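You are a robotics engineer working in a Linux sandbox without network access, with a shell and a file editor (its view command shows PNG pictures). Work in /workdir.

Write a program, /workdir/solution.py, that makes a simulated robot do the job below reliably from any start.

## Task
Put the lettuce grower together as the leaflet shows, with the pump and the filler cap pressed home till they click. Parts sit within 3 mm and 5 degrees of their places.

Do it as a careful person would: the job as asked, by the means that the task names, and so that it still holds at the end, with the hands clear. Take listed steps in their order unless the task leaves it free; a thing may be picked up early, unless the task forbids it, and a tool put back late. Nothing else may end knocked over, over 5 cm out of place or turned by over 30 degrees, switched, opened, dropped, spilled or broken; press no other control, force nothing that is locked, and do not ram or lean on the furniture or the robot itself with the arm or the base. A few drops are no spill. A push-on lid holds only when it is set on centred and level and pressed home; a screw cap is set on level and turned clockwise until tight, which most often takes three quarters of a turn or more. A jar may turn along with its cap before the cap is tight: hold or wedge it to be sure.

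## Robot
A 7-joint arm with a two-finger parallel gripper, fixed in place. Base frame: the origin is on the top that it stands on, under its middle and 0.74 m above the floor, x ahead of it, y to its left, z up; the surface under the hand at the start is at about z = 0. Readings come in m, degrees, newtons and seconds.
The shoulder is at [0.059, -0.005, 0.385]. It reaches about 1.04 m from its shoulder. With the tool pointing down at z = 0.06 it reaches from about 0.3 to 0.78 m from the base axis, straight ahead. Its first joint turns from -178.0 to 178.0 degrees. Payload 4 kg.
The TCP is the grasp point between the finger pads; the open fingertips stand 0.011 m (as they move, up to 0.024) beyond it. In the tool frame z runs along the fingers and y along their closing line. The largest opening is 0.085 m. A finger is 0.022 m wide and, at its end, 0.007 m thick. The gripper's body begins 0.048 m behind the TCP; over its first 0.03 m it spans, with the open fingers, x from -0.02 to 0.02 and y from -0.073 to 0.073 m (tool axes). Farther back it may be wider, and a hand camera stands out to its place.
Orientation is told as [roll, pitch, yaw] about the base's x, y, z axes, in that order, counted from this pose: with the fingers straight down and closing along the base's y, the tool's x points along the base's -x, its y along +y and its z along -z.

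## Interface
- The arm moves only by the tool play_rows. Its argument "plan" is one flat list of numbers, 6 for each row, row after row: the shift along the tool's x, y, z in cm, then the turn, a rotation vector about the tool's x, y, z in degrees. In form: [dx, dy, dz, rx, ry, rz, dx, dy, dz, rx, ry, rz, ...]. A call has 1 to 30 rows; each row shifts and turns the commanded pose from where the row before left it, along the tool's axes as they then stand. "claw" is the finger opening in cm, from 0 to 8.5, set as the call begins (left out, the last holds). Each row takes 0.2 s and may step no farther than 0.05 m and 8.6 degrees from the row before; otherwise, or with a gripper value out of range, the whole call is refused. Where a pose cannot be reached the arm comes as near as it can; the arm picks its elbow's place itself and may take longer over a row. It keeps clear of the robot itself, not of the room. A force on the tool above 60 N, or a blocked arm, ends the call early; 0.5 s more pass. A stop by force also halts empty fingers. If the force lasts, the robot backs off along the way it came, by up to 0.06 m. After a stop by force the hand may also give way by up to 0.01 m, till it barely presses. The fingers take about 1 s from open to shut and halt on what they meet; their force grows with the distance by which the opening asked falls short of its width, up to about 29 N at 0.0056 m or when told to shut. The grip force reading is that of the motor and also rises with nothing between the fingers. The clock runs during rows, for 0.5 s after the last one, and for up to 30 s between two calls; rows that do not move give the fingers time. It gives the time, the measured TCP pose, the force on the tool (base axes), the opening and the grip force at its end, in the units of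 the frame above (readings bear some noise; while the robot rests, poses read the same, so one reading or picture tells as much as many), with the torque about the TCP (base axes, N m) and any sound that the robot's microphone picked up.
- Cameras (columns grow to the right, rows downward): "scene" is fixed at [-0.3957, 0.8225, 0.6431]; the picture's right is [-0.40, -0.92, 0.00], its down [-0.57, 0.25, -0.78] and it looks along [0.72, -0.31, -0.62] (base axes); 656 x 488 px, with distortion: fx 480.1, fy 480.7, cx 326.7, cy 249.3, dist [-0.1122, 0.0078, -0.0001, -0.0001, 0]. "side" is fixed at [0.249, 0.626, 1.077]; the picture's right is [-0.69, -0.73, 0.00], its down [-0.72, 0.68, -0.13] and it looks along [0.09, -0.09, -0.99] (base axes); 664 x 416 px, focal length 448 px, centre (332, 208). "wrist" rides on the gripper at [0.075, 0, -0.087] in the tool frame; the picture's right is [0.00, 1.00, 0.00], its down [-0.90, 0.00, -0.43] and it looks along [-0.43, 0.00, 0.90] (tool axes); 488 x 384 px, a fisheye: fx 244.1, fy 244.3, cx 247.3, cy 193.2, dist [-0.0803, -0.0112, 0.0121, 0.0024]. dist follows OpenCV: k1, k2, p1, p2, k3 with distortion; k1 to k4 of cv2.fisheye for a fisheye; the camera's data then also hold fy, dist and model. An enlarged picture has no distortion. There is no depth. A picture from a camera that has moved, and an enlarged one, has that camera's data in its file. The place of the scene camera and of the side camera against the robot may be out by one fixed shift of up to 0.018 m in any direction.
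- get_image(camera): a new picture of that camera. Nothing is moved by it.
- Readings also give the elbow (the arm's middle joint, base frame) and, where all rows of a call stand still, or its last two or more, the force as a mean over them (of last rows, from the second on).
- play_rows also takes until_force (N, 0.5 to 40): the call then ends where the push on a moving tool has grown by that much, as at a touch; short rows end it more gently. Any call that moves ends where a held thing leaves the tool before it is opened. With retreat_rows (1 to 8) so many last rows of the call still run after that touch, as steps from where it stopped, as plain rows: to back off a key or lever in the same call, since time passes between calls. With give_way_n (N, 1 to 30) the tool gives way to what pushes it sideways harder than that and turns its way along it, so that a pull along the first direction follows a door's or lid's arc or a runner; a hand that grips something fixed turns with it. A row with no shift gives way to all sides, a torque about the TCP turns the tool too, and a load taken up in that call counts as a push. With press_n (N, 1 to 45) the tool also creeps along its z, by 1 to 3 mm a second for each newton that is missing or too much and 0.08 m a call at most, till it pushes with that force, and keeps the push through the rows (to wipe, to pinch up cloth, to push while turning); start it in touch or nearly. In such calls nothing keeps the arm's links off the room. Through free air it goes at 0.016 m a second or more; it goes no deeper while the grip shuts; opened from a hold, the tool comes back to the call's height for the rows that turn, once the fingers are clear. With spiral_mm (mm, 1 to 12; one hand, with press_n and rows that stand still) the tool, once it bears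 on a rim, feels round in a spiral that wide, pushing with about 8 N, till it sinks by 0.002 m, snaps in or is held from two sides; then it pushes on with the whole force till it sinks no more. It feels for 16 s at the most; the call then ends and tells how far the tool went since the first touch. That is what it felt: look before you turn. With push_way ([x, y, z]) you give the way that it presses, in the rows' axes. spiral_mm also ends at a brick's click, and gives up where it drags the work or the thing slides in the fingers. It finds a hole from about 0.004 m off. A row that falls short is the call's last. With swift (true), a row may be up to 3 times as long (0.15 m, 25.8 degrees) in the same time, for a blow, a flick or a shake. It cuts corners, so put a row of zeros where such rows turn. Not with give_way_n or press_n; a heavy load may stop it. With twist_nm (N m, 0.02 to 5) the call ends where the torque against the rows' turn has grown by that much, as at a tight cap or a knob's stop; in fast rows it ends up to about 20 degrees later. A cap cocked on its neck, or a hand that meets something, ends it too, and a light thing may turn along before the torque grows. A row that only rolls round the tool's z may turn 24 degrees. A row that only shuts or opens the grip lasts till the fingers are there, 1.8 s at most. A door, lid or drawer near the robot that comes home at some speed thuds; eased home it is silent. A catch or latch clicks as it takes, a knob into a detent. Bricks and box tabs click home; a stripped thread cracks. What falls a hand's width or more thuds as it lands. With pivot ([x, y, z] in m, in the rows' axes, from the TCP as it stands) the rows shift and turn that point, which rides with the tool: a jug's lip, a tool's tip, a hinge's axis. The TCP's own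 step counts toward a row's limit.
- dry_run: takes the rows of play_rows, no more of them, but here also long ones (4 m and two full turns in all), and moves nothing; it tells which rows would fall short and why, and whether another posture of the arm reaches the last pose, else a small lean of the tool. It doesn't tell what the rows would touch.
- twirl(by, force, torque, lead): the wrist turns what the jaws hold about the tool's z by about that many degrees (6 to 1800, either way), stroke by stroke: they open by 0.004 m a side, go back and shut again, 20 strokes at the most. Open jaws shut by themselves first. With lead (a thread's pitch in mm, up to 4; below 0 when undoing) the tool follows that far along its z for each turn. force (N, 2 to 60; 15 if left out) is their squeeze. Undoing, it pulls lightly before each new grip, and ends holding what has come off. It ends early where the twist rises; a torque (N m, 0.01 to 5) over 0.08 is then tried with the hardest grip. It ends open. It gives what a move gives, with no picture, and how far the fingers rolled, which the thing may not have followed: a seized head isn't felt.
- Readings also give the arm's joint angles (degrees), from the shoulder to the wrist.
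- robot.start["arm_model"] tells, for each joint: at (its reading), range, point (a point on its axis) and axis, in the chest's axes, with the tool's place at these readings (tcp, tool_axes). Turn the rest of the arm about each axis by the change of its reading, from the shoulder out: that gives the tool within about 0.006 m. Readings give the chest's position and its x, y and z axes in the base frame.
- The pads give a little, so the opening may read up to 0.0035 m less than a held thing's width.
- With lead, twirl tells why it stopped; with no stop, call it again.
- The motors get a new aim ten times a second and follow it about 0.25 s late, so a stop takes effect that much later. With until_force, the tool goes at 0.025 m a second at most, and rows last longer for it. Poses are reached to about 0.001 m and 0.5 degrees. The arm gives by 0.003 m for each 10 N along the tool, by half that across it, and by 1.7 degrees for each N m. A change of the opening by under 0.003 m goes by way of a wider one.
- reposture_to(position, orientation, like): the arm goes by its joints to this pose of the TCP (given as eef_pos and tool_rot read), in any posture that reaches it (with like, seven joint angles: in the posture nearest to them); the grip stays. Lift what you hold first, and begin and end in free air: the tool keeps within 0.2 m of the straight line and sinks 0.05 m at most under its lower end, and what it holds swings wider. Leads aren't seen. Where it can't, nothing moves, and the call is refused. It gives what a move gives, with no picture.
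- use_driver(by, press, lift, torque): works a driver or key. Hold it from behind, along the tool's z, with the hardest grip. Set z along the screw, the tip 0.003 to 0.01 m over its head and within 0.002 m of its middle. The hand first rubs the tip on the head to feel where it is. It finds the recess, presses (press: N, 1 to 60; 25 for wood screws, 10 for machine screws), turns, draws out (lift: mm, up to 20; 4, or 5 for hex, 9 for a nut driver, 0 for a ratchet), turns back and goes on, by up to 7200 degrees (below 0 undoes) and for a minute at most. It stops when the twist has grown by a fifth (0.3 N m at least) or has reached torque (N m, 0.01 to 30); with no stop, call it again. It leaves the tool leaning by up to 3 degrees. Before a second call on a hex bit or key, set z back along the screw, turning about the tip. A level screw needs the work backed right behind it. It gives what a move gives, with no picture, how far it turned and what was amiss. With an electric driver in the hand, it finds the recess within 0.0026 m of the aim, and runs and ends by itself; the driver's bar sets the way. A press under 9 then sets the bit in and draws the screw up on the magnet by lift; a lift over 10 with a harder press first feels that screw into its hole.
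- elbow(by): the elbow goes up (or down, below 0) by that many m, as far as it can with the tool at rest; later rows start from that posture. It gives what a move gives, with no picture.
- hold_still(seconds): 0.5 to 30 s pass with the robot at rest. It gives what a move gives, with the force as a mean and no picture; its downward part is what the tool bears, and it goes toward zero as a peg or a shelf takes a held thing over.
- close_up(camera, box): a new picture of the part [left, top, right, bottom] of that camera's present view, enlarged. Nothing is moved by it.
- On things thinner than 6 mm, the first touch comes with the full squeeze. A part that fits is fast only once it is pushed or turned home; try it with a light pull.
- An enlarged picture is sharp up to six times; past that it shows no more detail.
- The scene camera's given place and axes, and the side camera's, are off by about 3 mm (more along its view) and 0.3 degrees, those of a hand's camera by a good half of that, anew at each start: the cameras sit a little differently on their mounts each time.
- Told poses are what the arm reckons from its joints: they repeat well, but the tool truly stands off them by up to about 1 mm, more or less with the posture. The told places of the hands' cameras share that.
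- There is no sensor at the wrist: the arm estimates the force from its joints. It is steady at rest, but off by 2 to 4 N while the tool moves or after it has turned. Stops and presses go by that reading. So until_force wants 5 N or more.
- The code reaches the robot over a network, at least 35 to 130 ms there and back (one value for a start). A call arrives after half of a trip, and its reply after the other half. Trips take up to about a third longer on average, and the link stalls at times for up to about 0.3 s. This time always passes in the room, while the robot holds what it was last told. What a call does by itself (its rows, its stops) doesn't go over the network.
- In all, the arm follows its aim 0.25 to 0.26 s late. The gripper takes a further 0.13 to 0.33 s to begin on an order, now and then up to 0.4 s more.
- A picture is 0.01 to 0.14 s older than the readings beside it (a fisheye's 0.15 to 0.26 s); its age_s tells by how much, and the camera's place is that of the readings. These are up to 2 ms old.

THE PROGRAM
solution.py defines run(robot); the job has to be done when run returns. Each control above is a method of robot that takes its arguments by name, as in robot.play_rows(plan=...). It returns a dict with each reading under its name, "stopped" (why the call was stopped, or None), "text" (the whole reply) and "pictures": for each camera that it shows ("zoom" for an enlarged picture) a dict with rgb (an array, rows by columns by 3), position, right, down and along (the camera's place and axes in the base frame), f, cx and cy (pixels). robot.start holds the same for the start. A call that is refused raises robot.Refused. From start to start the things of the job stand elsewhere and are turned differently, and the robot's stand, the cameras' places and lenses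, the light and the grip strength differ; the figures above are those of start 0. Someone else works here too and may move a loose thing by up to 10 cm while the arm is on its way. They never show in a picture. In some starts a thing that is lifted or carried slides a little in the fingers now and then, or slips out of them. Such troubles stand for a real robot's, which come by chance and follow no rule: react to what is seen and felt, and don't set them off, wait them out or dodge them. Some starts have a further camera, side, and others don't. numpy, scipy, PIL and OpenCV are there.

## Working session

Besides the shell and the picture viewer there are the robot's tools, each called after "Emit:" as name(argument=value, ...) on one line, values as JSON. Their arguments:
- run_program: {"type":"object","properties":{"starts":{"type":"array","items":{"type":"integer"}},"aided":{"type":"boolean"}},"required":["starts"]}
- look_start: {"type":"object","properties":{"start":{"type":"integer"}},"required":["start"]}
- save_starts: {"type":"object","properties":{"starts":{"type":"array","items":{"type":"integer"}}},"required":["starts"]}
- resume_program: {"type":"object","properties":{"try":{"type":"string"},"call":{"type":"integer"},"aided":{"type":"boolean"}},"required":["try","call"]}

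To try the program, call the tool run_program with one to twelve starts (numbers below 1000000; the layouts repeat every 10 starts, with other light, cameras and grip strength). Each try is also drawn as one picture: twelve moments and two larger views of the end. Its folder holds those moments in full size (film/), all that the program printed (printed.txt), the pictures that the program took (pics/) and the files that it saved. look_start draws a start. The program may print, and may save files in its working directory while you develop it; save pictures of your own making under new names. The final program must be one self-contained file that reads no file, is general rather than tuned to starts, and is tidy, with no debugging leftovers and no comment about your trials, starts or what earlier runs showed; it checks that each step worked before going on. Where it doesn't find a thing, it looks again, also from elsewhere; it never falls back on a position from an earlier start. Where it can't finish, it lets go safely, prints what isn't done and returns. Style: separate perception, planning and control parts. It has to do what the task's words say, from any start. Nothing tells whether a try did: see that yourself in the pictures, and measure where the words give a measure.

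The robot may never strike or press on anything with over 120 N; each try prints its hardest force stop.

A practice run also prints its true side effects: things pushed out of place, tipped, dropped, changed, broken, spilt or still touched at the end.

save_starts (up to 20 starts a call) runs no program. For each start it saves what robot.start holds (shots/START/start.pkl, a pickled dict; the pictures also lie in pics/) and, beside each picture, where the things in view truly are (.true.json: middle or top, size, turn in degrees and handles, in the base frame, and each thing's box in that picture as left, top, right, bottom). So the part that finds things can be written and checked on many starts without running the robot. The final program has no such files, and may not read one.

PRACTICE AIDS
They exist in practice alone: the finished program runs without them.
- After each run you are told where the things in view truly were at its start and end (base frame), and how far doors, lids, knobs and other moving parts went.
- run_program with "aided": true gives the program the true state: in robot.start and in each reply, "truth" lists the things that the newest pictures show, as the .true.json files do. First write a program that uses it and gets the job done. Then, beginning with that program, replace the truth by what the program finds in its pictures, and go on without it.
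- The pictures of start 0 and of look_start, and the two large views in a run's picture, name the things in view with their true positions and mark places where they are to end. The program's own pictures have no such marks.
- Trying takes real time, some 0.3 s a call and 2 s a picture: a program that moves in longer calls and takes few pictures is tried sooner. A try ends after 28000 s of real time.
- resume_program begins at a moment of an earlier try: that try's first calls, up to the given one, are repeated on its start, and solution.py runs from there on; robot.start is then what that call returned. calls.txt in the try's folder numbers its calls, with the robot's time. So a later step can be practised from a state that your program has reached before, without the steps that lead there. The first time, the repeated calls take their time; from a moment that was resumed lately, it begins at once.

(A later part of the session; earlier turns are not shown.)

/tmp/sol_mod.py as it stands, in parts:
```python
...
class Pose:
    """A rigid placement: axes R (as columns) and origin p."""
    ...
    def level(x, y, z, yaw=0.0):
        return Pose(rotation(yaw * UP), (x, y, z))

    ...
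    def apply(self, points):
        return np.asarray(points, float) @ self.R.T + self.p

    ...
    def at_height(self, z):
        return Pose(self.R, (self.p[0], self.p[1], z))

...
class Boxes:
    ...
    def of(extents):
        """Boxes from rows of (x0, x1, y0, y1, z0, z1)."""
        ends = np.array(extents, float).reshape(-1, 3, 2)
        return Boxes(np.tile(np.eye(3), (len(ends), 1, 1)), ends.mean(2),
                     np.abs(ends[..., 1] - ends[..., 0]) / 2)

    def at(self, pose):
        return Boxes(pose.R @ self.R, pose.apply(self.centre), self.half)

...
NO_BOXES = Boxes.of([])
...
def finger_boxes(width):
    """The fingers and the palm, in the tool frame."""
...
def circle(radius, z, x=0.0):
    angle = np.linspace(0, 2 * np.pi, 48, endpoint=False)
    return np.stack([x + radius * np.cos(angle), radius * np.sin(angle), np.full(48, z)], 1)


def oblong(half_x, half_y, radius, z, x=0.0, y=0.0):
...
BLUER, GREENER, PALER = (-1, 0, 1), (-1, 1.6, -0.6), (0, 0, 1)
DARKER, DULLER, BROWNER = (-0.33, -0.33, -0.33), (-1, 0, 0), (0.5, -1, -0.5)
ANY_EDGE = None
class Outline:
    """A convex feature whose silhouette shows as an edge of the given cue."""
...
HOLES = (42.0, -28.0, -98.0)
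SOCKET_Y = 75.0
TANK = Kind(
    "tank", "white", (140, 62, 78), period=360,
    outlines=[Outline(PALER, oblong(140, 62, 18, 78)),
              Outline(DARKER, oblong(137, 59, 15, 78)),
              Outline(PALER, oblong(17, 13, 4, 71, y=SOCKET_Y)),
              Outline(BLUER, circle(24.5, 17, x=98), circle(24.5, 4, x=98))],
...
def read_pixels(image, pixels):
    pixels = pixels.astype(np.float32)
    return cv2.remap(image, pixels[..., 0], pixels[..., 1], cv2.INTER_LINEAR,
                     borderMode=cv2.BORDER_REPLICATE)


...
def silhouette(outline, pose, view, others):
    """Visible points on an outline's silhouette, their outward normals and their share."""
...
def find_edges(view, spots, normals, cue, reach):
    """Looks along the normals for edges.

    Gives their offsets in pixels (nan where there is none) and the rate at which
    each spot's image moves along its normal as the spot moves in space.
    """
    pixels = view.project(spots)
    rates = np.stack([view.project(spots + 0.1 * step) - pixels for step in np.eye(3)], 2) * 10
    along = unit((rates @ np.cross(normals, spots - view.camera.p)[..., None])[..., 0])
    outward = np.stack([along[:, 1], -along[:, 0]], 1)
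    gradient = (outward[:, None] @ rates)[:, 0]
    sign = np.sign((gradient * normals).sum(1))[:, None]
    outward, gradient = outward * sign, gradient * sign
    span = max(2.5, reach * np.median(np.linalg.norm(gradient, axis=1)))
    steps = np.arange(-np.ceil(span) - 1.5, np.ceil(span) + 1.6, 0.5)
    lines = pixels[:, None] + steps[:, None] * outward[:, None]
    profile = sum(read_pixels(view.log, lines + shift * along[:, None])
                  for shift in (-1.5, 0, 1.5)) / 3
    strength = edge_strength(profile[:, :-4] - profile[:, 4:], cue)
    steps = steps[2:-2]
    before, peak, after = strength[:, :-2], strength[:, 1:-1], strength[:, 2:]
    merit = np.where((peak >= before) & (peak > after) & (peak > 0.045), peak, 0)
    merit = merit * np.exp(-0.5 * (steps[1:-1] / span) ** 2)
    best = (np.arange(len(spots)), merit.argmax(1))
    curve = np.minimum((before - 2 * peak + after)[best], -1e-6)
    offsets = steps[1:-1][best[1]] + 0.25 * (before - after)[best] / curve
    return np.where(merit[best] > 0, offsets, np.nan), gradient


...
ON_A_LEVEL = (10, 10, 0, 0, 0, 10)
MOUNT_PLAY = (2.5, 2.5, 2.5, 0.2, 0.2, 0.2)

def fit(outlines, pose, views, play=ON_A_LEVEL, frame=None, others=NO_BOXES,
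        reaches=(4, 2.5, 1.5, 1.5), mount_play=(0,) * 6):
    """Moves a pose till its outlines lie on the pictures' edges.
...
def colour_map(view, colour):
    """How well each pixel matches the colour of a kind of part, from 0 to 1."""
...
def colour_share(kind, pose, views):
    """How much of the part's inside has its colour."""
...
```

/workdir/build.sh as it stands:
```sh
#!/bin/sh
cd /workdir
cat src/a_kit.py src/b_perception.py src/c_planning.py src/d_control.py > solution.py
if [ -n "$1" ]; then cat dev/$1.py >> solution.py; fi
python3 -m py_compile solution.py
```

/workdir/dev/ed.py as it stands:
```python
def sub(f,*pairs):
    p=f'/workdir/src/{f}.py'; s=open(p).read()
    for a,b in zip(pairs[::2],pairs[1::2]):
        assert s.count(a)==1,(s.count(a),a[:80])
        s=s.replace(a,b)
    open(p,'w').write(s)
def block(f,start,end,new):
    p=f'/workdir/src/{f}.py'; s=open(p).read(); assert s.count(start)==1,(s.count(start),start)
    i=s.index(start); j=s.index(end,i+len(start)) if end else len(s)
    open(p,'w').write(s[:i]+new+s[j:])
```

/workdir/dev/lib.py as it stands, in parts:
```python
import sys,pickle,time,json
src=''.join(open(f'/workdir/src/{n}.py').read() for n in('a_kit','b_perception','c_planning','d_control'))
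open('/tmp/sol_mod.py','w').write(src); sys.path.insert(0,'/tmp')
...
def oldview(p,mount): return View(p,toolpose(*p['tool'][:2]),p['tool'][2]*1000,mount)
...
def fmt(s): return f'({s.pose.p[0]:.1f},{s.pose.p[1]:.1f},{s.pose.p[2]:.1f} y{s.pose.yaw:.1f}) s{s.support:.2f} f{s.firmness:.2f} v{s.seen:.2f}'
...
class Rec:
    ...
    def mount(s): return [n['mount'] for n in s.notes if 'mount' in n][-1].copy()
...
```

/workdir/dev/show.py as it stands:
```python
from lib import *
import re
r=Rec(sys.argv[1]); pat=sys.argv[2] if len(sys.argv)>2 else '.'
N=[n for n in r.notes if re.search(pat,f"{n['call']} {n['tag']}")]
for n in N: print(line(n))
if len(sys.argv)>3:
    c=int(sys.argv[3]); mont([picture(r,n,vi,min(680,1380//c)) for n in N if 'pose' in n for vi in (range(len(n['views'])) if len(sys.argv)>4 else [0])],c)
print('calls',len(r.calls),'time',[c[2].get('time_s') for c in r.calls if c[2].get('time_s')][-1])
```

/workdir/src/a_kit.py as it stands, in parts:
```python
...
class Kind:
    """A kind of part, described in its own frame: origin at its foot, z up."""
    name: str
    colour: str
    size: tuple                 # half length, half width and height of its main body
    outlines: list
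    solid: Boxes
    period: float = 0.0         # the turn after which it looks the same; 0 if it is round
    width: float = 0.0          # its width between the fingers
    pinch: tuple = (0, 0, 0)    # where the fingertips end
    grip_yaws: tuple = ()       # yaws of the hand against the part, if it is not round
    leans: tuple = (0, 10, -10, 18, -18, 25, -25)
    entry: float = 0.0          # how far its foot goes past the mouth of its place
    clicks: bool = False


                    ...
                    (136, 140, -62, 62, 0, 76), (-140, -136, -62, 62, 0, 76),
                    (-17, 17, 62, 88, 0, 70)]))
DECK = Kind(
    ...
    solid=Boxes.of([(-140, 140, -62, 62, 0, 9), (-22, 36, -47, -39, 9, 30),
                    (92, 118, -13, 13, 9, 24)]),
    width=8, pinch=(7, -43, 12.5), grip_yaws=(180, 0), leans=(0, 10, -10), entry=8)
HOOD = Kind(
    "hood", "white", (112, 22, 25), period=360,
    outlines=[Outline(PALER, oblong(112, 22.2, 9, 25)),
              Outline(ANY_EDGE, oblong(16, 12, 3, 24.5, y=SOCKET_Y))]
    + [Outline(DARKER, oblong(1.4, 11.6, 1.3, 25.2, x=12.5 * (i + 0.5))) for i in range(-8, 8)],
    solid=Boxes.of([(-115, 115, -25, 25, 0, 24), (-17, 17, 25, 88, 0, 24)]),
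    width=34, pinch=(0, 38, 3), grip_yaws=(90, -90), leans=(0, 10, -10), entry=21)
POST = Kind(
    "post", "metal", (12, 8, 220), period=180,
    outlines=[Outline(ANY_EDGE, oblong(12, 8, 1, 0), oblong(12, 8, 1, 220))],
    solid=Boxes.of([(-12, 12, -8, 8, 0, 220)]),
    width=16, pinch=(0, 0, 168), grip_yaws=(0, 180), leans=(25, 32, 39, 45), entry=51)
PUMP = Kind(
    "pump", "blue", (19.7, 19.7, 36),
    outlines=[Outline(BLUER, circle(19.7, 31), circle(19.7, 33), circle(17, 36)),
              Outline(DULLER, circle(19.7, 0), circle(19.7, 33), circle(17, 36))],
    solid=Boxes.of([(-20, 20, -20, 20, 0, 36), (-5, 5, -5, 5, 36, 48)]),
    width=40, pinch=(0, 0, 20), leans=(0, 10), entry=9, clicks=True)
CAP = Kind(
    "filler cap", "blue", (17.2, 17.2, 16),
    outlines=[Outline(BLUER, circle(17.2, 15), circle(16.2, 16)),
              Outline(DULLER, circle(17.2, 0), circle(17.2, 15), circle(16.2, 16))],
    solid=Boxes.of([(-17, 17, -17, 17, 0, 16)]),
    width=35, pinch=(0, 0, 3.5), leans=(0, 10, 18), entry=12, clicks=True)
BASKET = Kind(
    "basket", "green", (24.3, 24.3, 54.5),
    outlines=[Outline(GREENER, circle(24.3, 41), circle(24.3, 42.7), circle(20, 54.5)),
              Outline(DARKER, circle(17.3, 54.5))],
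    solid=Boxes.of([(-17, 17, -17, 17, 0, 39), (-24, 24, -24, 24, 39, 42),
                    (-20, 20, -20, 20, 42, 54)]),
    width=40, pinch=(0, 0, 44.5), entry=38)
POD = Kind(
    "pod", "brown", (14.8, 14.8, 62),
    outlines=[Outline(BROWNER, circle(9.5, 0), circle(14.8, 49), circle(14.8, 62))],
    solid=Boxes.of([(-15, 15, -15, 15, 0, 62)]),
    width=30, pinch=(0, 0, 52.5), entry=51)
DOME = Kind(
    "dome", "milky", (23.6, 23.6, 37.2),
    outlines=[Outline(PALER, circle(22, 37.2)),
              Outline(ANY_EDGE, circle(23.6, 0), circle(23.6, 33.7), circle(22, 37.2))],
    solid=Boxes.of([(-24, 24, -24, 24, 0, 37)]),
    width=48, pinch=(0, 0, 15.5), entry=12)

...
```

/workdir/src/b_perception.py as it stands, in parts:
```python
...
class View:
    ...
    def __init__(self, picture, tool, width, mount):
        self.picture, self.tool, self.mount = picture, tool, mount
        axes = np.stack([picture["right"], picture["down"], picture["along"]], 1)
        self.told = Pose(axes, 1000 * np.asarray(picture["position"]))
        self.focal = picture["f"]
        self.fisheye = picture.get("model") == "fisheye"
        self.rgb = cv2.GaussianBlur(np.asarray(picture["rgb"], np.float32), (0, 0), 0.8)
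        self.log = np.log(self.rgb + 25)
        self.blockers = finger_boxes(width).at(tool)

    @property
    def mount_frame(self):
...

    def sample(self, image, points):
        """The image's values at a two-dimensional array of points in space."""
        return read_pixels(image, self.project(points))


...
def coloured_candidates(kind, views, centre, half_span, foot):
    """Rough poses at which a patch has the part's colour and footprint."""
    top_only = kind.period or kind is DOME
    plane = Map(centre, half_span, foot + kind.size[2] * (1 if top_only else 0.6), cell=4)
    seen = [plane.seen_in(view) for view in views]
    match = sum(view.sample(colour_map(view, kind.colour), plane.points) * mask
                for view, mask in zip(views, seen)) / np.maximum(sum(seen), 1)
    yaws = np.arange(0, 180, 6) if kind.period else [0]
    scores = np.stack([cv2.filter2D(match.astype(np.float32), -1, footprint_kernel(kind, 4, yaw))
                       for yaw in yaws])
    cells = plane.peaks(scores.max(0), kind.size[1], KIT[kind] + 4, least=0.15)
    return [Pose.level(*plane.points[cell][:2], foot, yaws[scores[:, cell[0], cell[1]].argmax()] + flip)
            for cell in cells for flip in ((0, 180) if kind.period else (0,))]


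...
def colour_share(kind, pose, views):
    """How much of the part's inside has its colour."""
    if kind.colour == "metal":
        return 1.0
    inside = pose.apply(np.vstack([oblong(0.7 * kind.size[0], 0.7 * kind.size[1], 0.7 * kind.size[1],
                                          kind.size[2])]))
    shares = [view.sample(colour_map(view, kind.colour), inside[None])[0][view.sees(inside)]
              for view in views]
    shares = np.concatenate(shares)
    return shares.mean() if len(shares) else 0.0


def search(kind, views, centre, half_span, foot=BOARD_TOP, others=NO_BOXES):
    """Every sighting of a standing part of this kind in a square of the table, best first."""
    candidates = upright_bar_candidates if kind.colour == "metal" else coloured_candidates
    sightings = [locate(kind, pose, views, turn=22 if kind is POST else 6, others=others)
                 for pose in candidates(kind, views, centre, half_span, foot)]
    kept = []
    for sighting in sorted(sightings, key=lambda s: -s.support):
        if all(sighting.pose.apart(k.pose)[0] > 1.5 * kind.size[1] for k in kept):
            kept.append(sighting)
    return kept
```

View /workdir/v.png

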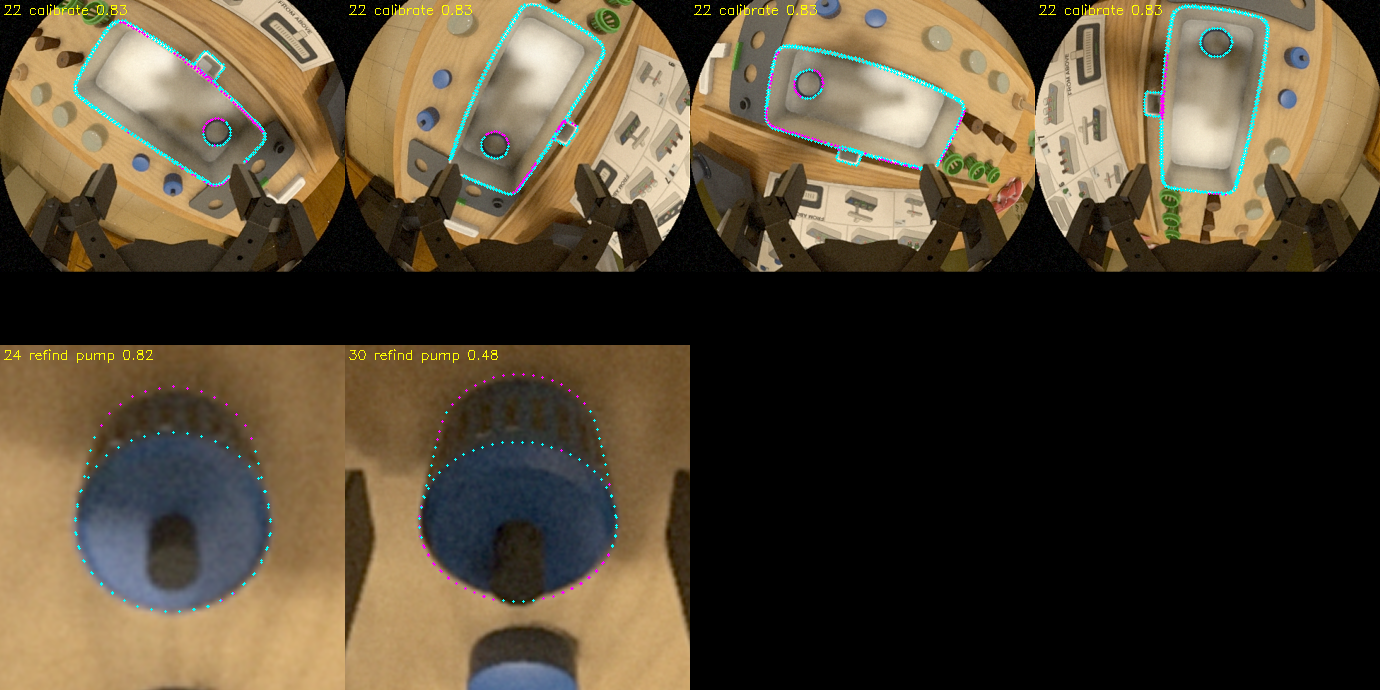

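```bash
cd /workdir/dev; python3 - <<'E'
from ed import *
sub('b_perception',"""    profile = sum(read_pixels(view.log, lines + shift * along[:, None])
                  for shift in (-1.5, 0, 1.5)) / 3
""","""    profile = sum(read_pixels(view.rgb, lines + shift * along[:, None])
                  for shift in (-1.5, 0, 1.5)) / 3
    profile /= profile.mean(1, keepdims=True) + 25
""","MOUNT_PLAY = (2.5, 2.5, 2.5, 0.2, 0.2, 0.2)","MOUNT_PLAY = (2.5, 2.5, 2.5, 0.01, 0.01, 0.1)")
E
cat > dims.py <<'E'
from lib import *
def dimfit(model,v,free,obs):
    """obs: list of (pose,view); fits dims and per-pose xy"""
    v=dict(v); free=free.split(); poses={}
    for reach in(3,2,1.5,1.5):
        R=[];J=[]
        for pose,views in obs:
            outs=model(v); s=fit(outs,pose,views,play=(3,3,0,0,0,0))
            for view in views:
                for k,o in enumerate(outs):
                    sp,n,_=silhouette(o,s.pose,view,NO_BOXES)
                    if len(sp)<3: continue
                    off,g=find_edges(view,sp,n,o.cue,reach); gm=np.linalg.norm(g,axis=1)
                    sup=lambda pts:(np.einsum('nk,mk->nm',n,s.pose.apply(pts))).max(1)
                    base=sup(o.points)
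                    j=np.stack([(sup(model({**v,f:v[f]+.1})[k].points)-base)/.1 for f in free],1)
                    ok=np.isfinite(off); R.append((off/gm)[ok]); J.append(j[ok])
        R=np.concatenate(R);J=np.vstack(J);d=np.zeros(len(free))
        for i in range(6):
            w=1/(1+((R-J@d)/0.5)**2)**2; d=np.linalg.solve(J.T@(J*w[:,None])+0.3*np.eye(len(free)),J.T@(w*R))
        for f,x in zip(free,d): v[f]+=x
    print({f:round(v[f],2) for f in free},'med',np.median(abs(R)).round(2),len(R))
if __name__=='__main__':
    r=Rec('013'); n=[n for n in r.notes if n['tag']=='calibrate'][0]
    V=[r.view(v[0],np.zeros(6)) for v in n['views']]
    s=fit(TANK.outlines,Pose(*n['pose']),V,reaches=(6,4,2.5,1.5,1.5),mount_play=MOUNT_PLAY); print(fmt(s),s.mount.round(2)); m=s.mount
    a={}
    for run in('004','005','007','008'): a.update({run+k:p for k,p in pickle.load(open(f'../runs/{run}_start0/log.pkl','rb')).items()})
    W=lambda pre:[oldview(p,m) for k,p in a.items() if any(k[3:].startswith(x) for x in pre) and not any(t in k for t in('held','done','grip'))]
    L=lambda x,y:Pose.level(x,y,12)
    dimfit(lambda v:[Outline(BLUER,circle(v['R'],v['h1']),circle(v['R'],v['h2']),circle(v['r'],36)),Outline(DULLER,circle(v['R'],v['h0']),circle(v['R'],v['h2']),circle(v['r'],36))],dict(R=19.7,r=17,h0=1,h1=31,h2=33),'R r h0 h1 h2',[(L(217,548),W(['pump'])+[r.view(i,m) for i in(23,29)])])
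    dimfit(lambda v:[Outline(BLUER,circle(v['R'],v['h1']),circle(v['r'],v['h2'])),Outline(DULLER,circle(v['R'],v['h0']),circle(v['R'],v['h1']),circle(v['r'],v['h2']))],dict(R=17.2,r=16.2,h0=0,h1=14,h2=16),'R r h0 h1 h2',[(L(297,548),W(['cap']))])
    dimfit(lambda v:[Outline(GREENER,circle(v['R'],v['h0']),circle(v['R'],v['h1']),circle(v['r'],v['h2'])),Outline(DARKER,circle(v['q'],v['h2']))],dict(R=24.3,r=20,q=17.3,h0=41,h1=42.7,h2=54.5),'R r q h0 h1 h2',[(L(522,353),W(['basket6','basket-','basket9','basket0_p'])),(L(602,353),W(['basket1_p']))])
    dimfit(lambda v:[Outline(BROWNER,circle(v['r'],0),circle(v['R'],v['h1']),circle(v['R'],v['h2']))],dict(R=14.8,r=9.5,h1=49,h2=62),'R r h1 h2',[(L(517,443),W(['pod6','pod-','pod9','pod0_p'])),(L(597,443),W(['pod1_p']))])
    dimfit(lambda v:[Outline(PALER,circle(v['r'],v['h2'])),Outline(ANY_EDGE,circle(v['R0'],0),circle(v['R'],v['h1']),circle(v['r'],v['h2']))],dict(R=23.6,R0=23.6,r=22,h1=33.7,h2=37.2),'R R0 r h1 h2',[(L(402,553),W(['dome6','dome-','dome9','dome0_p'])),(L(487,553),W(['dome1_p']))])
E
python3 dims.py
```

```text
(322.0,407.9,12.0 y-179.9) s0.91 f0.85 v0.97 [ 0.7  1.5  1.5 -0.   0.  -0. ]
{'R': np.float64(20.02), 'r': np.float64(15.96), 'h0': np.float64(2.34), 'h1': np.float64(31.27), 'h2': np.float64(31.62)} med 0.2 2602
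{'R': np.float64(17.44), 'r': np.float64(17.18), 'h0': np.float64(1.11), 'h1': np.float64(14.29), 'h2': np.float64(15.77)} med 0.12 2185
{'R': np.float64(23.93), 'r': np.float64(19.08), 'q': np.float64(16.75), 'h0': np.float64(40.39), 'h1': np.float64(43.96), 'h2': np.float64(55.89)} med 0.15 1898
{'R': np.float64(14.87), 'r': np.float64(9.77), 'h1': np.float64(49.39), 'h2': np.float64(61.56)} med 0.17 982
{'R': np.float64(23.85), 'R0': np.float64(23.59), 'r': np.float64(22.09), 'h1': np.float64(30.97), 'h2': np.float64(37.0)} med 0.18 2473
```

```bash
cd /workdir/dev; python3 - <<'E'
from ed import *
sub('a_kit',"""[Outline(BLUER, circle(19.7, 31), circle(19.7, 33), circle(17, 36)),
              Outline(DULLER, circle(19.7, 0), circle(19.7, 33), circle(17, 36))]""",
"""[Outline(BLUER, circle(20, 31.5), circle(16, 36)),
              Outline(DULLER, circle(20, 2.3), circle(20, 31.5), circle(16, 36))]""",
'(19.7, 19.7, 36)','(20, 20, 36)',
"""[Outline(BLUER, circle(17.2, 15), circle(16.2, 16)),
              Outline(DULLER, circle(17.2, 0), circle(17.2, 15), circle(16.2, 16))]""",
"""[Outline(BLUER, circle(17.4, 14.3), circle(17.1, 15.8)),
              Outline(DULLER, circle(17.4, 1), circle(17.4, 14.3), circle(17.1, 15.8))]""",
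'(17.2, 17.2, 16)','(17.4, 17.4, 16)',
"""[Outline(GREENER, circle(24.3, 41), circle(24.3, 42.7), circle(20, 54.5)),
              Outline(DARKER, circle(17.3, 54.5))]""",
"""[Outline(DARKER, circle(16.9, 55.4)),
              Outline(GREENER, circle(24, 40.3), circle(24, 43.5), circle(19.4, 55.4))]""",
'(24.3, 24.3, 54.5)','(24, 24, 55)',
"circle(9.5, 0), circle(14.8, 49), circle(14.8, 62)","circle(9.8, 0), circle(14.9, 49.4), circle(14.9, 61.7)",
"circle(23.6, 0), circle(23.6, 33.7), circle(22, 37.2))]","circle(23.6, 0), circle(23.8, 31.5), circle(22, 37.1))]",
"Outline(PALER, circle(22, 37.2))","Outline(PALER, circle(22, 37.1))",
"""    period: float = 0.0 ""","""    swatch: np.ndarray          # points on it that have its colour
    period: float = 0.0 """,
"""                    (-17, 17, 62, 88, 0, 70)]))""","""                    (-17, 17, 62, 88, 0, 70)]),
    swatch=oblong(90, 35, 10, 40))""",
"""                    (92, 118, -13, 13, 9, 24)]),
""","""                    (92, 118, -13, 13, 9, 24)]),
    swatch=oblong(125, 28, 10, 10),
""",
"""(-17, 17, 25, 88, 0, 24)]),
""","""(-17, 17, 25, 88, 0, 24)]),
    swatch=np.vstack([oblong(105, 17, 4, 25), oblong(10, 24, 8, 24, y=56)]),
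""",
"Boxes.of([(-12, 12, -8, 8, 0, 220)]),\n","Boxes.of([(-12, 12, -8, 8, 0, 220)]), swatch=circle(4, 220),\n",
"(-5, 5, -5, 5, 36, 48)]),\n","(-5, 5, -5, 5, 36, 48)]), swatch=circle(13, 36),\n",
"Boxes.of([(-17, 17, -17, 17, 0, 16)]),\n","Boxes.of([(-17, 17, -17, 17, 0, 16)]), swatch=circle(11, 16),\n",
"(-20, 20, -20, 20, 42, 54)]),\n","(-20, 20, -20, 20, 42, 54)]),\n    swatch=circle(18, 52),\n",
"Boxes.of([(-15, 15, -15, 15, 0, 62)]),\n","Boxes.of([(-15, 15, -15, 15, 0, 62)]), swatch=circle(9, 45),\n",
"Boxes.of([(-24, 24, -24, 24, 0, 37)]),\n","Boxes.of([(-24, 24, -24, 24, 0, 37)]), swatch=circle(15, 37),\n",
"""              Outline(ANY_EDGE, oblong(16, 12, 3, 24.5, y=SOCKET_Y))]""","""              Outline(ANY_EDGE, oblong(16, 12, 3, 24.5, y=SOCKET_Y))]""")
sub('b_perception',"""    inside = pose.apply(np.vstack([oblong(0.7 * kind.size[0], 0.7 * kind.size[1], 0.7 * kind.size[1],
                                          kind.size[2])]))
""","""    inside = pose.apply(kind.swatch)
""","""    kept = []
    for sighting in sorted(sightings, key=lambda s: -s.support):""","""    kept = []
    for sighting in sorted(sightings, key=lambda s: -s.support * colour_share(kind, s.pose, views)):""",
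"""        self.blockers = finger_boxes(width).at(tool)
""","""        self.blockers = finger_boxes(width).at(tool)
        self.colours = {}
""",
"""    def sample(self, image, points):""",'''    def match(self, colour, points):
        """How well the picture matches a colour at a two-dimensional array of points."""
        if colour not in self.colours:
            self.colours[colour] = colour_map(self, colour)
        return self.sample(self.colours[colour], points)

    def sample(self, image, points):''',
"view.sample(colour_map(view, kind.colour), plane.points)","view.match(kind.colour, plane.points)",
"view.sample(colour_map(view, kind.colour), inside[None])","view.match(kind.colour, inside[None])")
E
cd ..; ./build.sh shim
```

```text
(no output)
```

Emit:
run_program(starts=[0], aided=true)

```text
start 0: the program ran to its end; ended at 436 s after 280 calls; force stops 0; side effects: none; picture: runs/014_start0/film.png
truly, at the start (base frame, m): grow deck middle [0.088, 0.448, 0.027], turned -90.0 degrees; net basket middle [0.522, 0.353, 0.04], turned -180.0 degrees; seed pod middle [0.517, 0.443, 0.043], turned -180.0 degrees; clear dome middle [0.402, 0.553, 0.031], turned -180.0 degrees; net basket middle [0.602, 0.353, 0.04], turned -180.0 degrees; seed pod middle [0.597, 0.443, 0.043], turned -180.0 degrees; clear dome middle [0.487, 0.553, 0.031], turned -180.0 degrees; net basket middle [0.682, 0.353, 0.04], turned -180.0 degrees; seed pod middle [0.677, 0.443, 0.043], turned -180.0 degrees; clear dome middle [0.572, 0.553, 0.031], turned -180.0 degrees; lamp post middle [0.687, 0.553, 0.122], turned -180.0 degrees; lamp hood middle [-0.062, 0.453, 0.024], turned -90.0 degrees; water pump middle [0.217, 0.548, 0.036], turned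 -180.0 degrees; filler cap middle [0.297, 0.548, 0.02], turned -180.0 degrees; grower leaflet middle [0.371, 0.114, 0.133], turned -169.0 degrees; grower tank middle [0.322, 0.395, 0.051], turned -180.0 degrees
truly, at the end (base frame, m): grow deck middle [0.323, 0.408, 0.097], turned 180.0 degrees; net basket middle [0.281, 0.409, 0.082], turned -172.0 degrees; seed pod middle [0.28, 0.409, 0.089], turned 180.0 degrees; clear dome middle [0.281, 0.409, 0.116], turned -180.0 degrees; net basket middle [0.352, 0.409, 0.082], turned -180.0 degrees; seed pod middle [0.351, 0.409, 0.089], turned 180.0 degrees; clear dome middle [0.351, 0.409, 0.116], turned 180.0 degrees; net basket middle [0.422, 0.408, 0.082], turned -179.0 degrees; seed pod middle [0.421, 0.408, 0.089], turned -179.0 degrees; clear dome middle [0.422, 0.408, 0.116], turned 167.0 degrees; lamp post middle [0.687, 0.553, 0.122], turned -180.0 degrees; lamp hood middle [-0.062, 0.453, 0.024], turned -90.0 degrees; water pump middle [0.224, 0.408, 0.044], turned -179.0 degrees; filler cap middle [0.218, 0.408, 0.102], turned 172.0 degrees; green napkin middle [0.983, 0.501, 0.02], its own corners [[0.968, 0.479, 0.001], [0.862, 0.517, 0.001], [0.943, 0.454, 0.011], [1.126, 0.519, 0.001]], 18% lying open
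Not done: no grip on the post is free and within reach
```

```bash
cd /workdir/dev; python3 show.py 014 | grep -v survey | cut -c1-130
```

```text
  22 calibrate         s0.90 f0.83 v0.97 at [322.2 407.6  12. ] y-179.9 m [ 0.74  1.6   1.43 -0.    0.   -0.  ]
  24 refind pump       s1.00 f1.00 v1.00 err [-0.2 -0.4  0. ] y0.0 tilt 0.0/0
  30 refind pump       s0.85 f0.84 v1.00 err [-0.2 -0.6  0. ] y0.0 tilt 0.0/0
  34 held pump         s0.67 f0.45 v0.79 err [-0.6 -0.9  0.9] y0.0 tilt 0.7/0 d [-0.3  0.   0.9]
  34 base tank         s0.54 f0.35 v0.41 err [0.7 0.4 0. ] y0.0 tilt 0.0/0
  38 event: play_rows heard=snap stopped=stopped in row 15: the force on the tool changed by as much as was asked; the commanded p
  38 insert: proud 0.9 F [-0.7, 0.8, 1.1] click True
  41 verify pump       s0.69 f0.25 v1.00 err [ 0.8 -0.3 -1.6] y0.0 tilt 0.0/0 d [ 0.1 -0.7 -1.6]
  43 refind deck       s0.62 f0.52 v0.80 err [ 0. -0. -0.] y-0.3 tilt 0.0/0
  47 refind deck       s0.58 f0.48 v0.54 err [ 0.5  0.1 -0. ] y-0.2 tilt 0.0/0
  50 base tank         s0.71 f0.57 v0.27 err [ 0.3 -0.8  0. ] y-0.1 tilt 0.0/0
  52 held deck         s0.75 f0.61 v0.46 err [-0.1 -0.4  1.5] y-0.4 tilt 0.0/0 d [-0.8 -0.1  1.7]
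  56 insert: proud 1.5 F [-0.1, 2.1, 0.5] click False
  59 verify deck       s0.75 f0.29 v0.71 err [-0.2 -0.5  1.6] y-0.3 tilt 1.2/0 d [-0.3  0.1  1.6]
  61 refind filler cap s0.96 f0.94 v1.00 err [-0.2 -0.4  0. ] y0.0 tilt 0.0/0
  66 refind filler cap s0.06 f0.03 v1.00 err [53.3  0.8  0. ] y0.0 tilt 0.0/0
  66 moved filler cap  s0.97 f0.95 v1.00 err [-0.3 -0.5  0. ] y0.0 tilt 0.0/0
  66 descent: None
  69 refind filler cap s0.97 f0.96 v1.00 err [ 0.2 -0.8  0. ] y0.0 tilt 0.0/0
  75 refind filler cap s0.95 f0.90 v1.00 err [ 0.5 -0.7  0. ] y0.0 tilt 0.0/0
  79 held filler cap   s0.89 f0.67 v0.75 err [-0.2 -0.   1.6] y0.0 tilt 3.2/0 d [-1.1  0.   1.4]
  79 base deck         s0.56 f0.44 v0.42 err [ 0.9 -0.2  0. ] y0.1 tilt 0.0/0
  82 event: play_rows heard=snap stopped=stopped in row 17: the force on the tool changed by as much as was asked; the commanded p
  82 insert: proud 1.8 F [-1.3, 1.9, 1.8] click True
  85 verify filler cap s0.96 f0.88 v1.00 err [-0.2 -0.6  1.2] y0.0 tilt 1.0/0 d [-1.  -0.3  1.2]
  87 refind basket     s0.96 f0.94 v1.00 err [-0.1  0.1 -0.5] y0.0 tilt 0.0/0
  93 refind basket     s0.87 f0.79 v1.00 err [ 0.2 -0.2 -0.5] y0.0 tilt 0.0/0
  97 held basket       s0.88 f0.74 v0.85 err [ 0.2 -0.6  0.2] y0.0 tilt 0.5/0 d [-0.2  0.   0.9]
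  97 base deck         s0.60 f0.59 v0.52 err [ 0.7 -0.   0. ] y0.1 tilt 0.0/0
 101 insert: proud 0.6 F [1.3, -0.2, 2.3] click False
 104 verify basket     s0.98 f0.88 v1.00 err [ 0.2 -0.8 -1.2] y0.0 tilt 0.8/0 d [-0.8  0.5 -0.7]
 106 refind basket     s0.89 f0.80 v1.00 err [ 0.  -0.1 -0.5] y0.0 tilt 0.0/0
 112 refind basket     s0.79 f0.66 v1.00 err [ 0.2 -0.1 -0.5] y0.0 tilt 0.0/0
 116 held basket       s0.86 f0.73 v0.86 err [-0.1 -0.1  0.5] y0.0 tilt 0.4/0 d [-0.7  0.3  0.1]
 116 base deck         s0.58 f0.52 v0.49 err [ 1.1  0.2 -0. ] y-0.0 tilt 0.0/0
 120 insert: proud 0.2 F [-0.1, -0.3, 1.2] click False
 123 verify basket     s0.96 f0.87 v1.00 err [ 0.2  0.1 -1.3] y0.0 tilt 1.6/0 d [-0.4  0.4 -0.8]
 125 refind basket     s0.80 f0.74 v1.00 err [ 1.7 -0.2 -0.5] y0.0 tilt 0.0/0
 131 refind basket     s0.65 f0.55 v1.00 err [-0.1 -0.  -0.5] y0.0 tilt 0.0/0
 135 held basket       s0.72 f0.61 v0.88 err [-0.7 -0.4  0.2] y0.0 tilt 1.0/0 d [-0.4 -0.1  0.1]
 135 base deck         s0.95 f0.88 v0.39 err [-0.1 -0.  -0. ] y-0.1 tilt 0.0/0
 139 insert: proud 0.1 F [-2.7, 0.8, 3.1] click False
 142 verify basket     s1.00 f1.00 v1.00 err [-1.  -1.1 -1. ] y0.0 tilt 1.2/0 d [-0.5 -0.1 -0.5]
 144 refind pod        s0.97 f0.94 v1.00 err [-0.2 -0.3  0. ] y0.0 tilt 0.0/0
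 150 refind pod        s0.95 f0.86 v1.00 err [-0.1 -0.1  0. ] y0.0 tilt 0.0/0
 154 held pod          s0.82 f0.56 v0.74 err [-0.   0.2  1.3] y0.0 tilt 0.6/0 d [ 0.2 -0.1  0.9]
 154 base deck         s0.82 f0.69 v0.43 err [-0.4  0.5 -0. ] y0.2 tilt 0.0/0
 159 insert: proud 0.7 F [0.1, -0.7, 1.1] click False
 162 verify pod        s0.59 f0.15 v1.00 err [-0.8 -1.  -0.1] y0.0 tilt 0.3/0 d [-1.2 -0.3 -0.1]
 164 refind pod        s1.00 f1.00 v1.00 err [-0.5 -0.   0. ] y0.0 tilt 0.0/0
 170 refind pod        s0.91 f0.76 v1.00 err [-0.3 -0.   0. ] y0.0 tilt 0.0/0
 174 held pod          s0.83 f0.57 v0.75 err [-0.6 -0.   0.4] y0.0 tilt 0.7/1 d [-0.  -0.4  0.5]
 174 base deck         s0.72 f0.60 v0.49 err [ 0.4  0.1 -0. ] y-0.0 tilt 0.0/0
 179 insert: proud 0.5 F [-0.5, -0.1, 0.1] click False
 182 verify pod        s0.69 f0.36 v1.00 err [ 0.  -0.5  0.2] y0.0 tilt 2.3/0 d [0.9 0.5 0.2]
 184 refind pod        s0.89 f0.76 v1.00 err [-1.3  0.   0. ] y0.0 tilt 0.0/0
 190 refind pod        s0.97 f0.89 v1.00 err [-0.5 -0.2  0. ] y0.0 tilt 0.0/0
 194 held pod          s1.00 f1.00 v0.77 err [-0.8 -0.3  0.5] y0.0 tilt 1.8/0 d [ 0.8 -0.3  0.4]
 194 base deck         s0.83 f0.76 v0.35 err [ 0.8  0.  -0. ] y-0.1 tilt 0.0/0
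 199 insert: proud 1.0 F [-0.8, 0.0, -0.1] click False
 202 verify pod        s0.56 f0.12 v1.00 err [-1.1 -0.2  0.1] y0.0 tilt 1.0/0 d [-2.5 -0.   0.1]
 204 refind dome       s0.80 f0.76 v1.00 err [-0.1 -0.2  0. ] y0.0 tilt 0.0/0
 210 refind dome       s0.77 f0.65 v1.00 err [-0.4 -0.2  0. ] y0.0 tilt 0.0/0
 214 held dome         s0.92 f0.75 v0.94 err [-0.7 -0.5  0.5] y0.0 tilt 2.4/0 d [ 0.5 -0.3  0.6]
 214 base deck         s0.77 f0.64 v0.38 err [-0.5  0.1 -0. ] y0.4 tilt 0.0/0
 218 insert: proud 1.3 F [-0.1, -0.4, 2.6] click False
 221 verify dome       s0.98 f0.95 v1.00 err [-0.2 -0.8  1.1] y0.0 tilt 0.2/0 d [0.2 0.3 1.1]
 223 refind dome       s0.85 f0.81 v1.00 err [ 0.3 -0.1  0. ] y0.0 tilt 0.0/0
 229 refind dome       s0.76 f0.63 v1.00 err [-0.4 -0.1  0. ] y0.0 tilt 0.0/0
 233 held dome         s0.92 f0.72 v0.94 err [-0.6  0.   0.8] y0.0 tilt 2.3/0 d [0.4 0.3 0.5]
 233 base deck         s0.59 f0.52 v0.42 err [-0.8  0.5 -0. ] y0.1 tilt 0.0/0
 237 insert: proud 0.7 F [1.1, -0.3, 1.7] click False
 240 verify dome       s0.94 f0.80 v1.00 err [-0.3 -0.4  1. ] y0.0 tilt 0.0/0 d [0.5 0.1 1. ]
 242 refind dome       s0.69 f0.63 v1.00 err [-1.3 -0.2  0. ] y0.0 tilt 0.0/0
 248 refind dome       s0.63 f0.54 v1.00 err [-0.5 -0.2  0. ] y0.0 tilt 0.0/0
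 252 held dome         s0.75 f0.59 v0.90 err [-0.9 -0.2 -0. ] y0.0 tilt 4.4/0 d [1.3 0.1 0.1]
 252 base deck         s0.70 f0.54 v0.35 err [ 0.3  0.2 -0. ] y0.1 tilt 0.0/0
 256 insert: proud 0.5 F [0.5, -0.5, -0.3] click False
 259 verify dome       s0.82 f0.61 v1.00 err [-0.6 -0.1  0.6] y0.0 tilt 0.5/0 d [ 0.2 -0.6  0.6]
 261 refind post       s0.78 f0.71 v0.94 err [-0.6  0.2 -0. ] y2.6 tilt 0.0/0
 267 refind post       s0.91 f0.85 v1.00 err [ 6.9  1.2 -0. ] y7.9 tilt 0.0/0
 267 descent: None
 270 refind post       s0.75 f0.68 v1.00 err [-1.4  0.8 -0. ] y5.5 tilt 0.0/0
 272 refind post       s0.64 f0.58 v1.00 err [-2.2 -0.3 -0. ] y1.0 tilt 0.0/0
 278 refind post       s0.82 f0.65 v1.00 err [ 6.6 -0.8 -0. ] y-6.2 tilt 0.0/0
 278 descent: None
 279 mishap: no grip on the post is free and within reach
calls 279 time 435.6
```

```bash
cd /workdir/dev
python3 show.py 014 'refind post|(34|79|97|233) base|47 ref|52 held|59 ver' 4 >/dev/null
```

```text
(no output)
```

View /workdir/v.png

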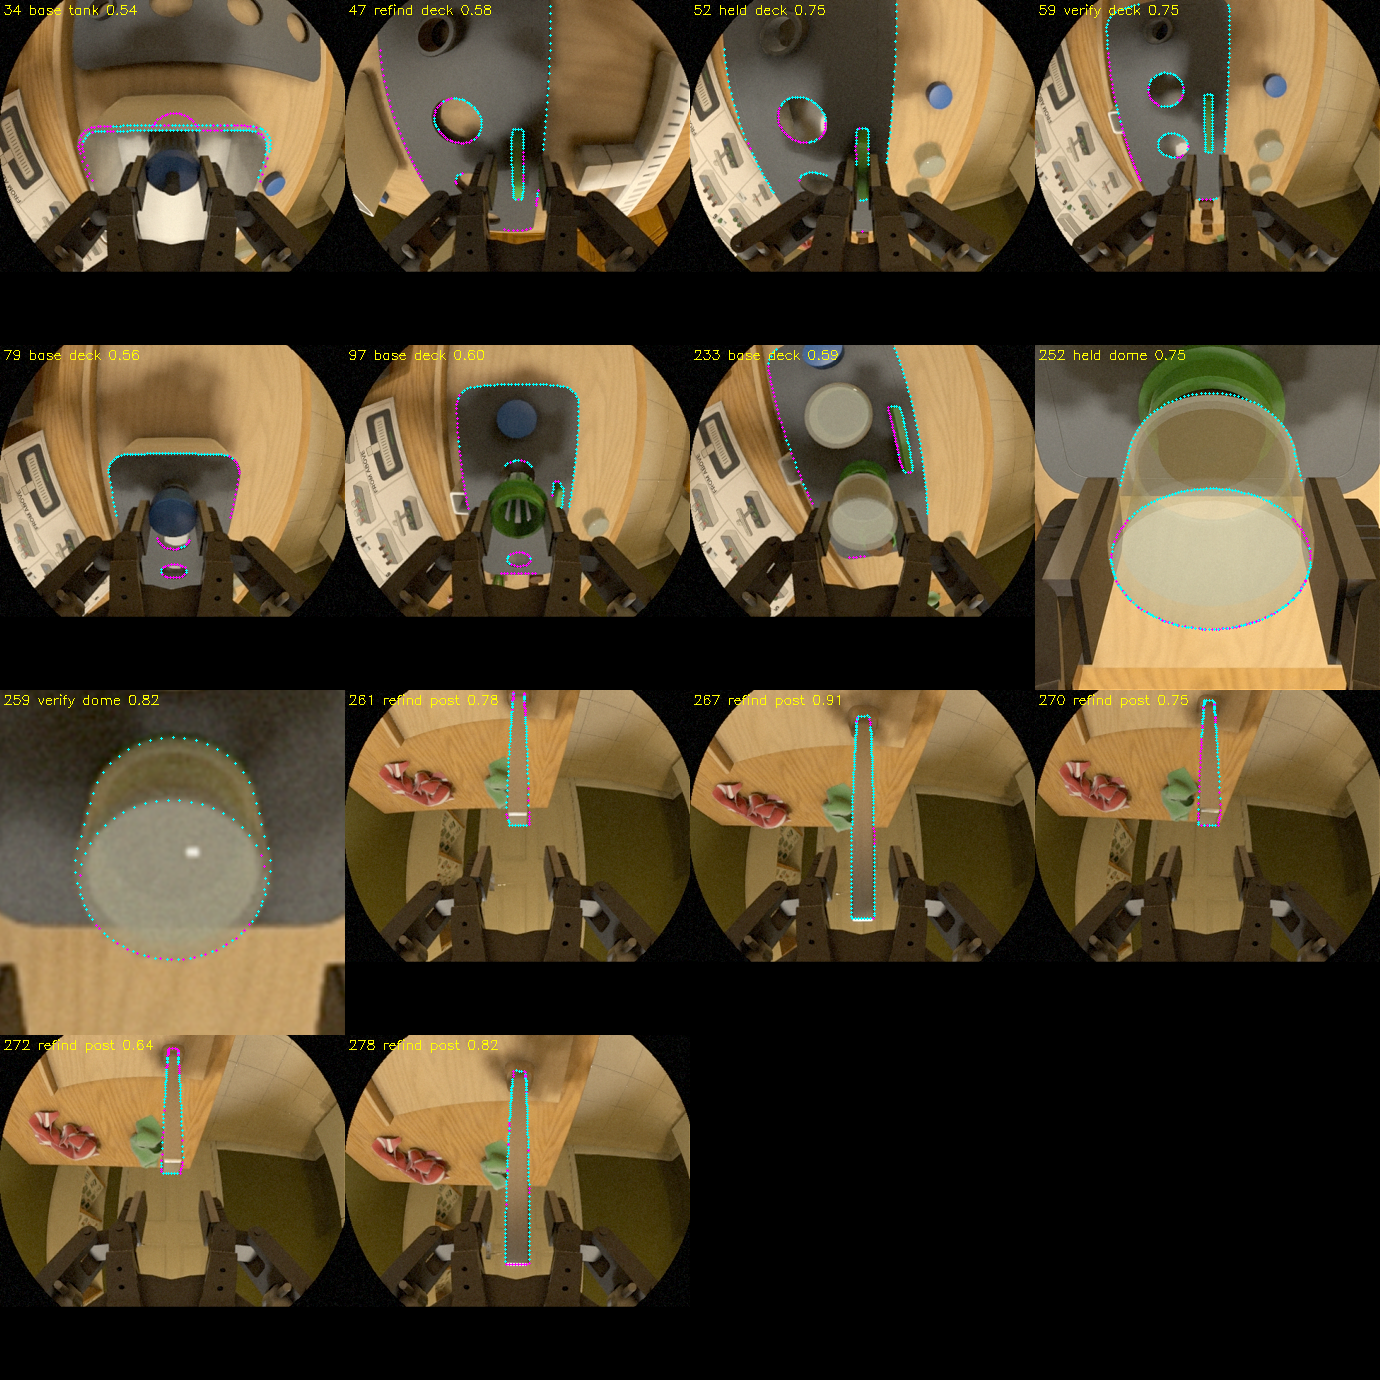

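```bash
cd /workdir/dev; python3 - <<'E'
from dims import *
r=Rec('014')
N=lambda pat:[n for n in r.notes if n['tag'] in pat]
obs=[(Pose(*n['pose']).at_height(12 if 'refind' in n['tag'] else 82),r.views(n)) for n in N(('refind deck','base deck'))]
obs=[(Pose.level(*p.p,p.yaw),v) for p,v in obs]
n=N(('verify deck',))[0]; obs.append((Pose.level(*n['pose'][1][:2],82,Pose(*n['pose']).yaw),r.views(n)))
dimfit(lambda v:[Outline(DULLER,oblong(v['a'],v['b'],v['r'],v['h']),oblong(v['a'],v['b'],v['r'],v['h0']))],dict(a=140,b=62,r=18,h=10,h0=8),'a b r h h0',obs)
dimfit(lambda v:[Outline(DULLER,oblong(v['a'],v['b'],v['r'],v['h']),oblong(v['a'],v['b'],v['r'],v['h0']))],dict(a=140,b=62,r=18,h=10,h0=8),'a b r h h0',obs[:2])
dimfit(lambda v:[Outline(DULLER,oblong(v['a'],v['b'],v['r'],v['h']),oblong(v['a'],v['b'],v['r'],v['h0']))]+[Outline(ANY_EDGE,circle(v['R'],v['h2'],x=x)) for x in HOLES]+[Outline(GREENER,oblong(v['l']-1.5,v['w']-1.3,1,v['h3'],v['x'],v['y']),oblong(v['l'],v['w'],2,v['h3']-1.5,v['x'],v['y']),oblong(v['l'],v['w'],2,v['h4'],v['x'],v['y']))],dict(a=140,b=62,r=18,h=11,h0=8,R=18.5,h2=11,l=29,w=3.8,h3=30,h4=11,x=7,y=-43),'a b r h h0 R h2 l w h3 h4 x y',obs[:4]+obs[-1:])
obs=[(Pose(*n['pose']),r.views(n)) for n in N(('calibrate','base tank'))]
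dimfit(lambda v:[Outline(PALER,oblong(v['a'],v['b'],v['r'],v['h'])),Outline(DARKER,oblong(v['a']-v['w'],v['b']-v['w'],v['r']-v['w'],v['h']))],dict(a=140,b=62,r=18,h=78,w=3),'a b r h w',obs)
dimfit(lambda v:[Outline(PALER,oblong(v['a'],v['b'],v['r'],v['h'])),Outline(DARKER,oblong(v['a']-v['w'],v['b']-v['w'],v['r']-v['w'],v['h']))],dict(a=140,b=62,r=18,h=78,w=3),'a b r h w',obs[1:])
for n in N(('held deck','verify deck','base deck'))[:4]: print([(t['centre'],t['size'],t['foot_top_z']) for t in n['truth'] if 'deck' in t['name']])
E
```

```text
{'a': np.float64(139.73), 'b': np.float64(62.19), 'r': np.float64(17.77), 'h': np.float64(10.98), 'h0': np.float64(7.5)} med 0.13 1157
{'a': np.float64(140.1), 'b': np.float64(61.96), 'r': np.float64(18.09), 'h': np.float64(11.99), 'h0': np.float64(8.0)} med 0.23 182
{'a': np.float64(140.1), 'b': np.float64(61.75), 'r': np.float64(17.68), 'h': np.float64(12.25), 'h0': np.float64(8.73), 'R': np.float64(19.11), 'h2': np.float64(12.5), 'l': np.float64(28.85), 'w': np.float64(3.76), 'h3': np.float64(31.33), 'h4': np.float64(12.31), 'x': np.float64(7.47), 'y': np.float64(-43.07)} med 0.17 907
{'a': np.float64(140.31), 'b': np.float64(62.39), 'r': np.float64(18.52), 'h': np.float64(78.08), 'w': np.float64(3.84)} med 0.16 1423
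{'a': np.float64(139.2), 'b': np.float64(62.69), 'r': np.float64(18.01), 'h': np.float64(75.98), 'w': np.float64(2.98)} med 0.3 212
[([0.321, 0.407, 0.121], [0.28, 0.124, 0.03], [0.105, 0.136])]
[([0.322, 0.408, 0.097], [0.28, 0.124, 0.03], [0.082, 0.112])]
[([0.322, 0.408, 0.097], [0.28, 0.124, 0.03], [0.082, 0.112])]
[([0.322, 0.408, 0.097], [0.28, 0.124, 0.03], [0.082, 0.112])]
```

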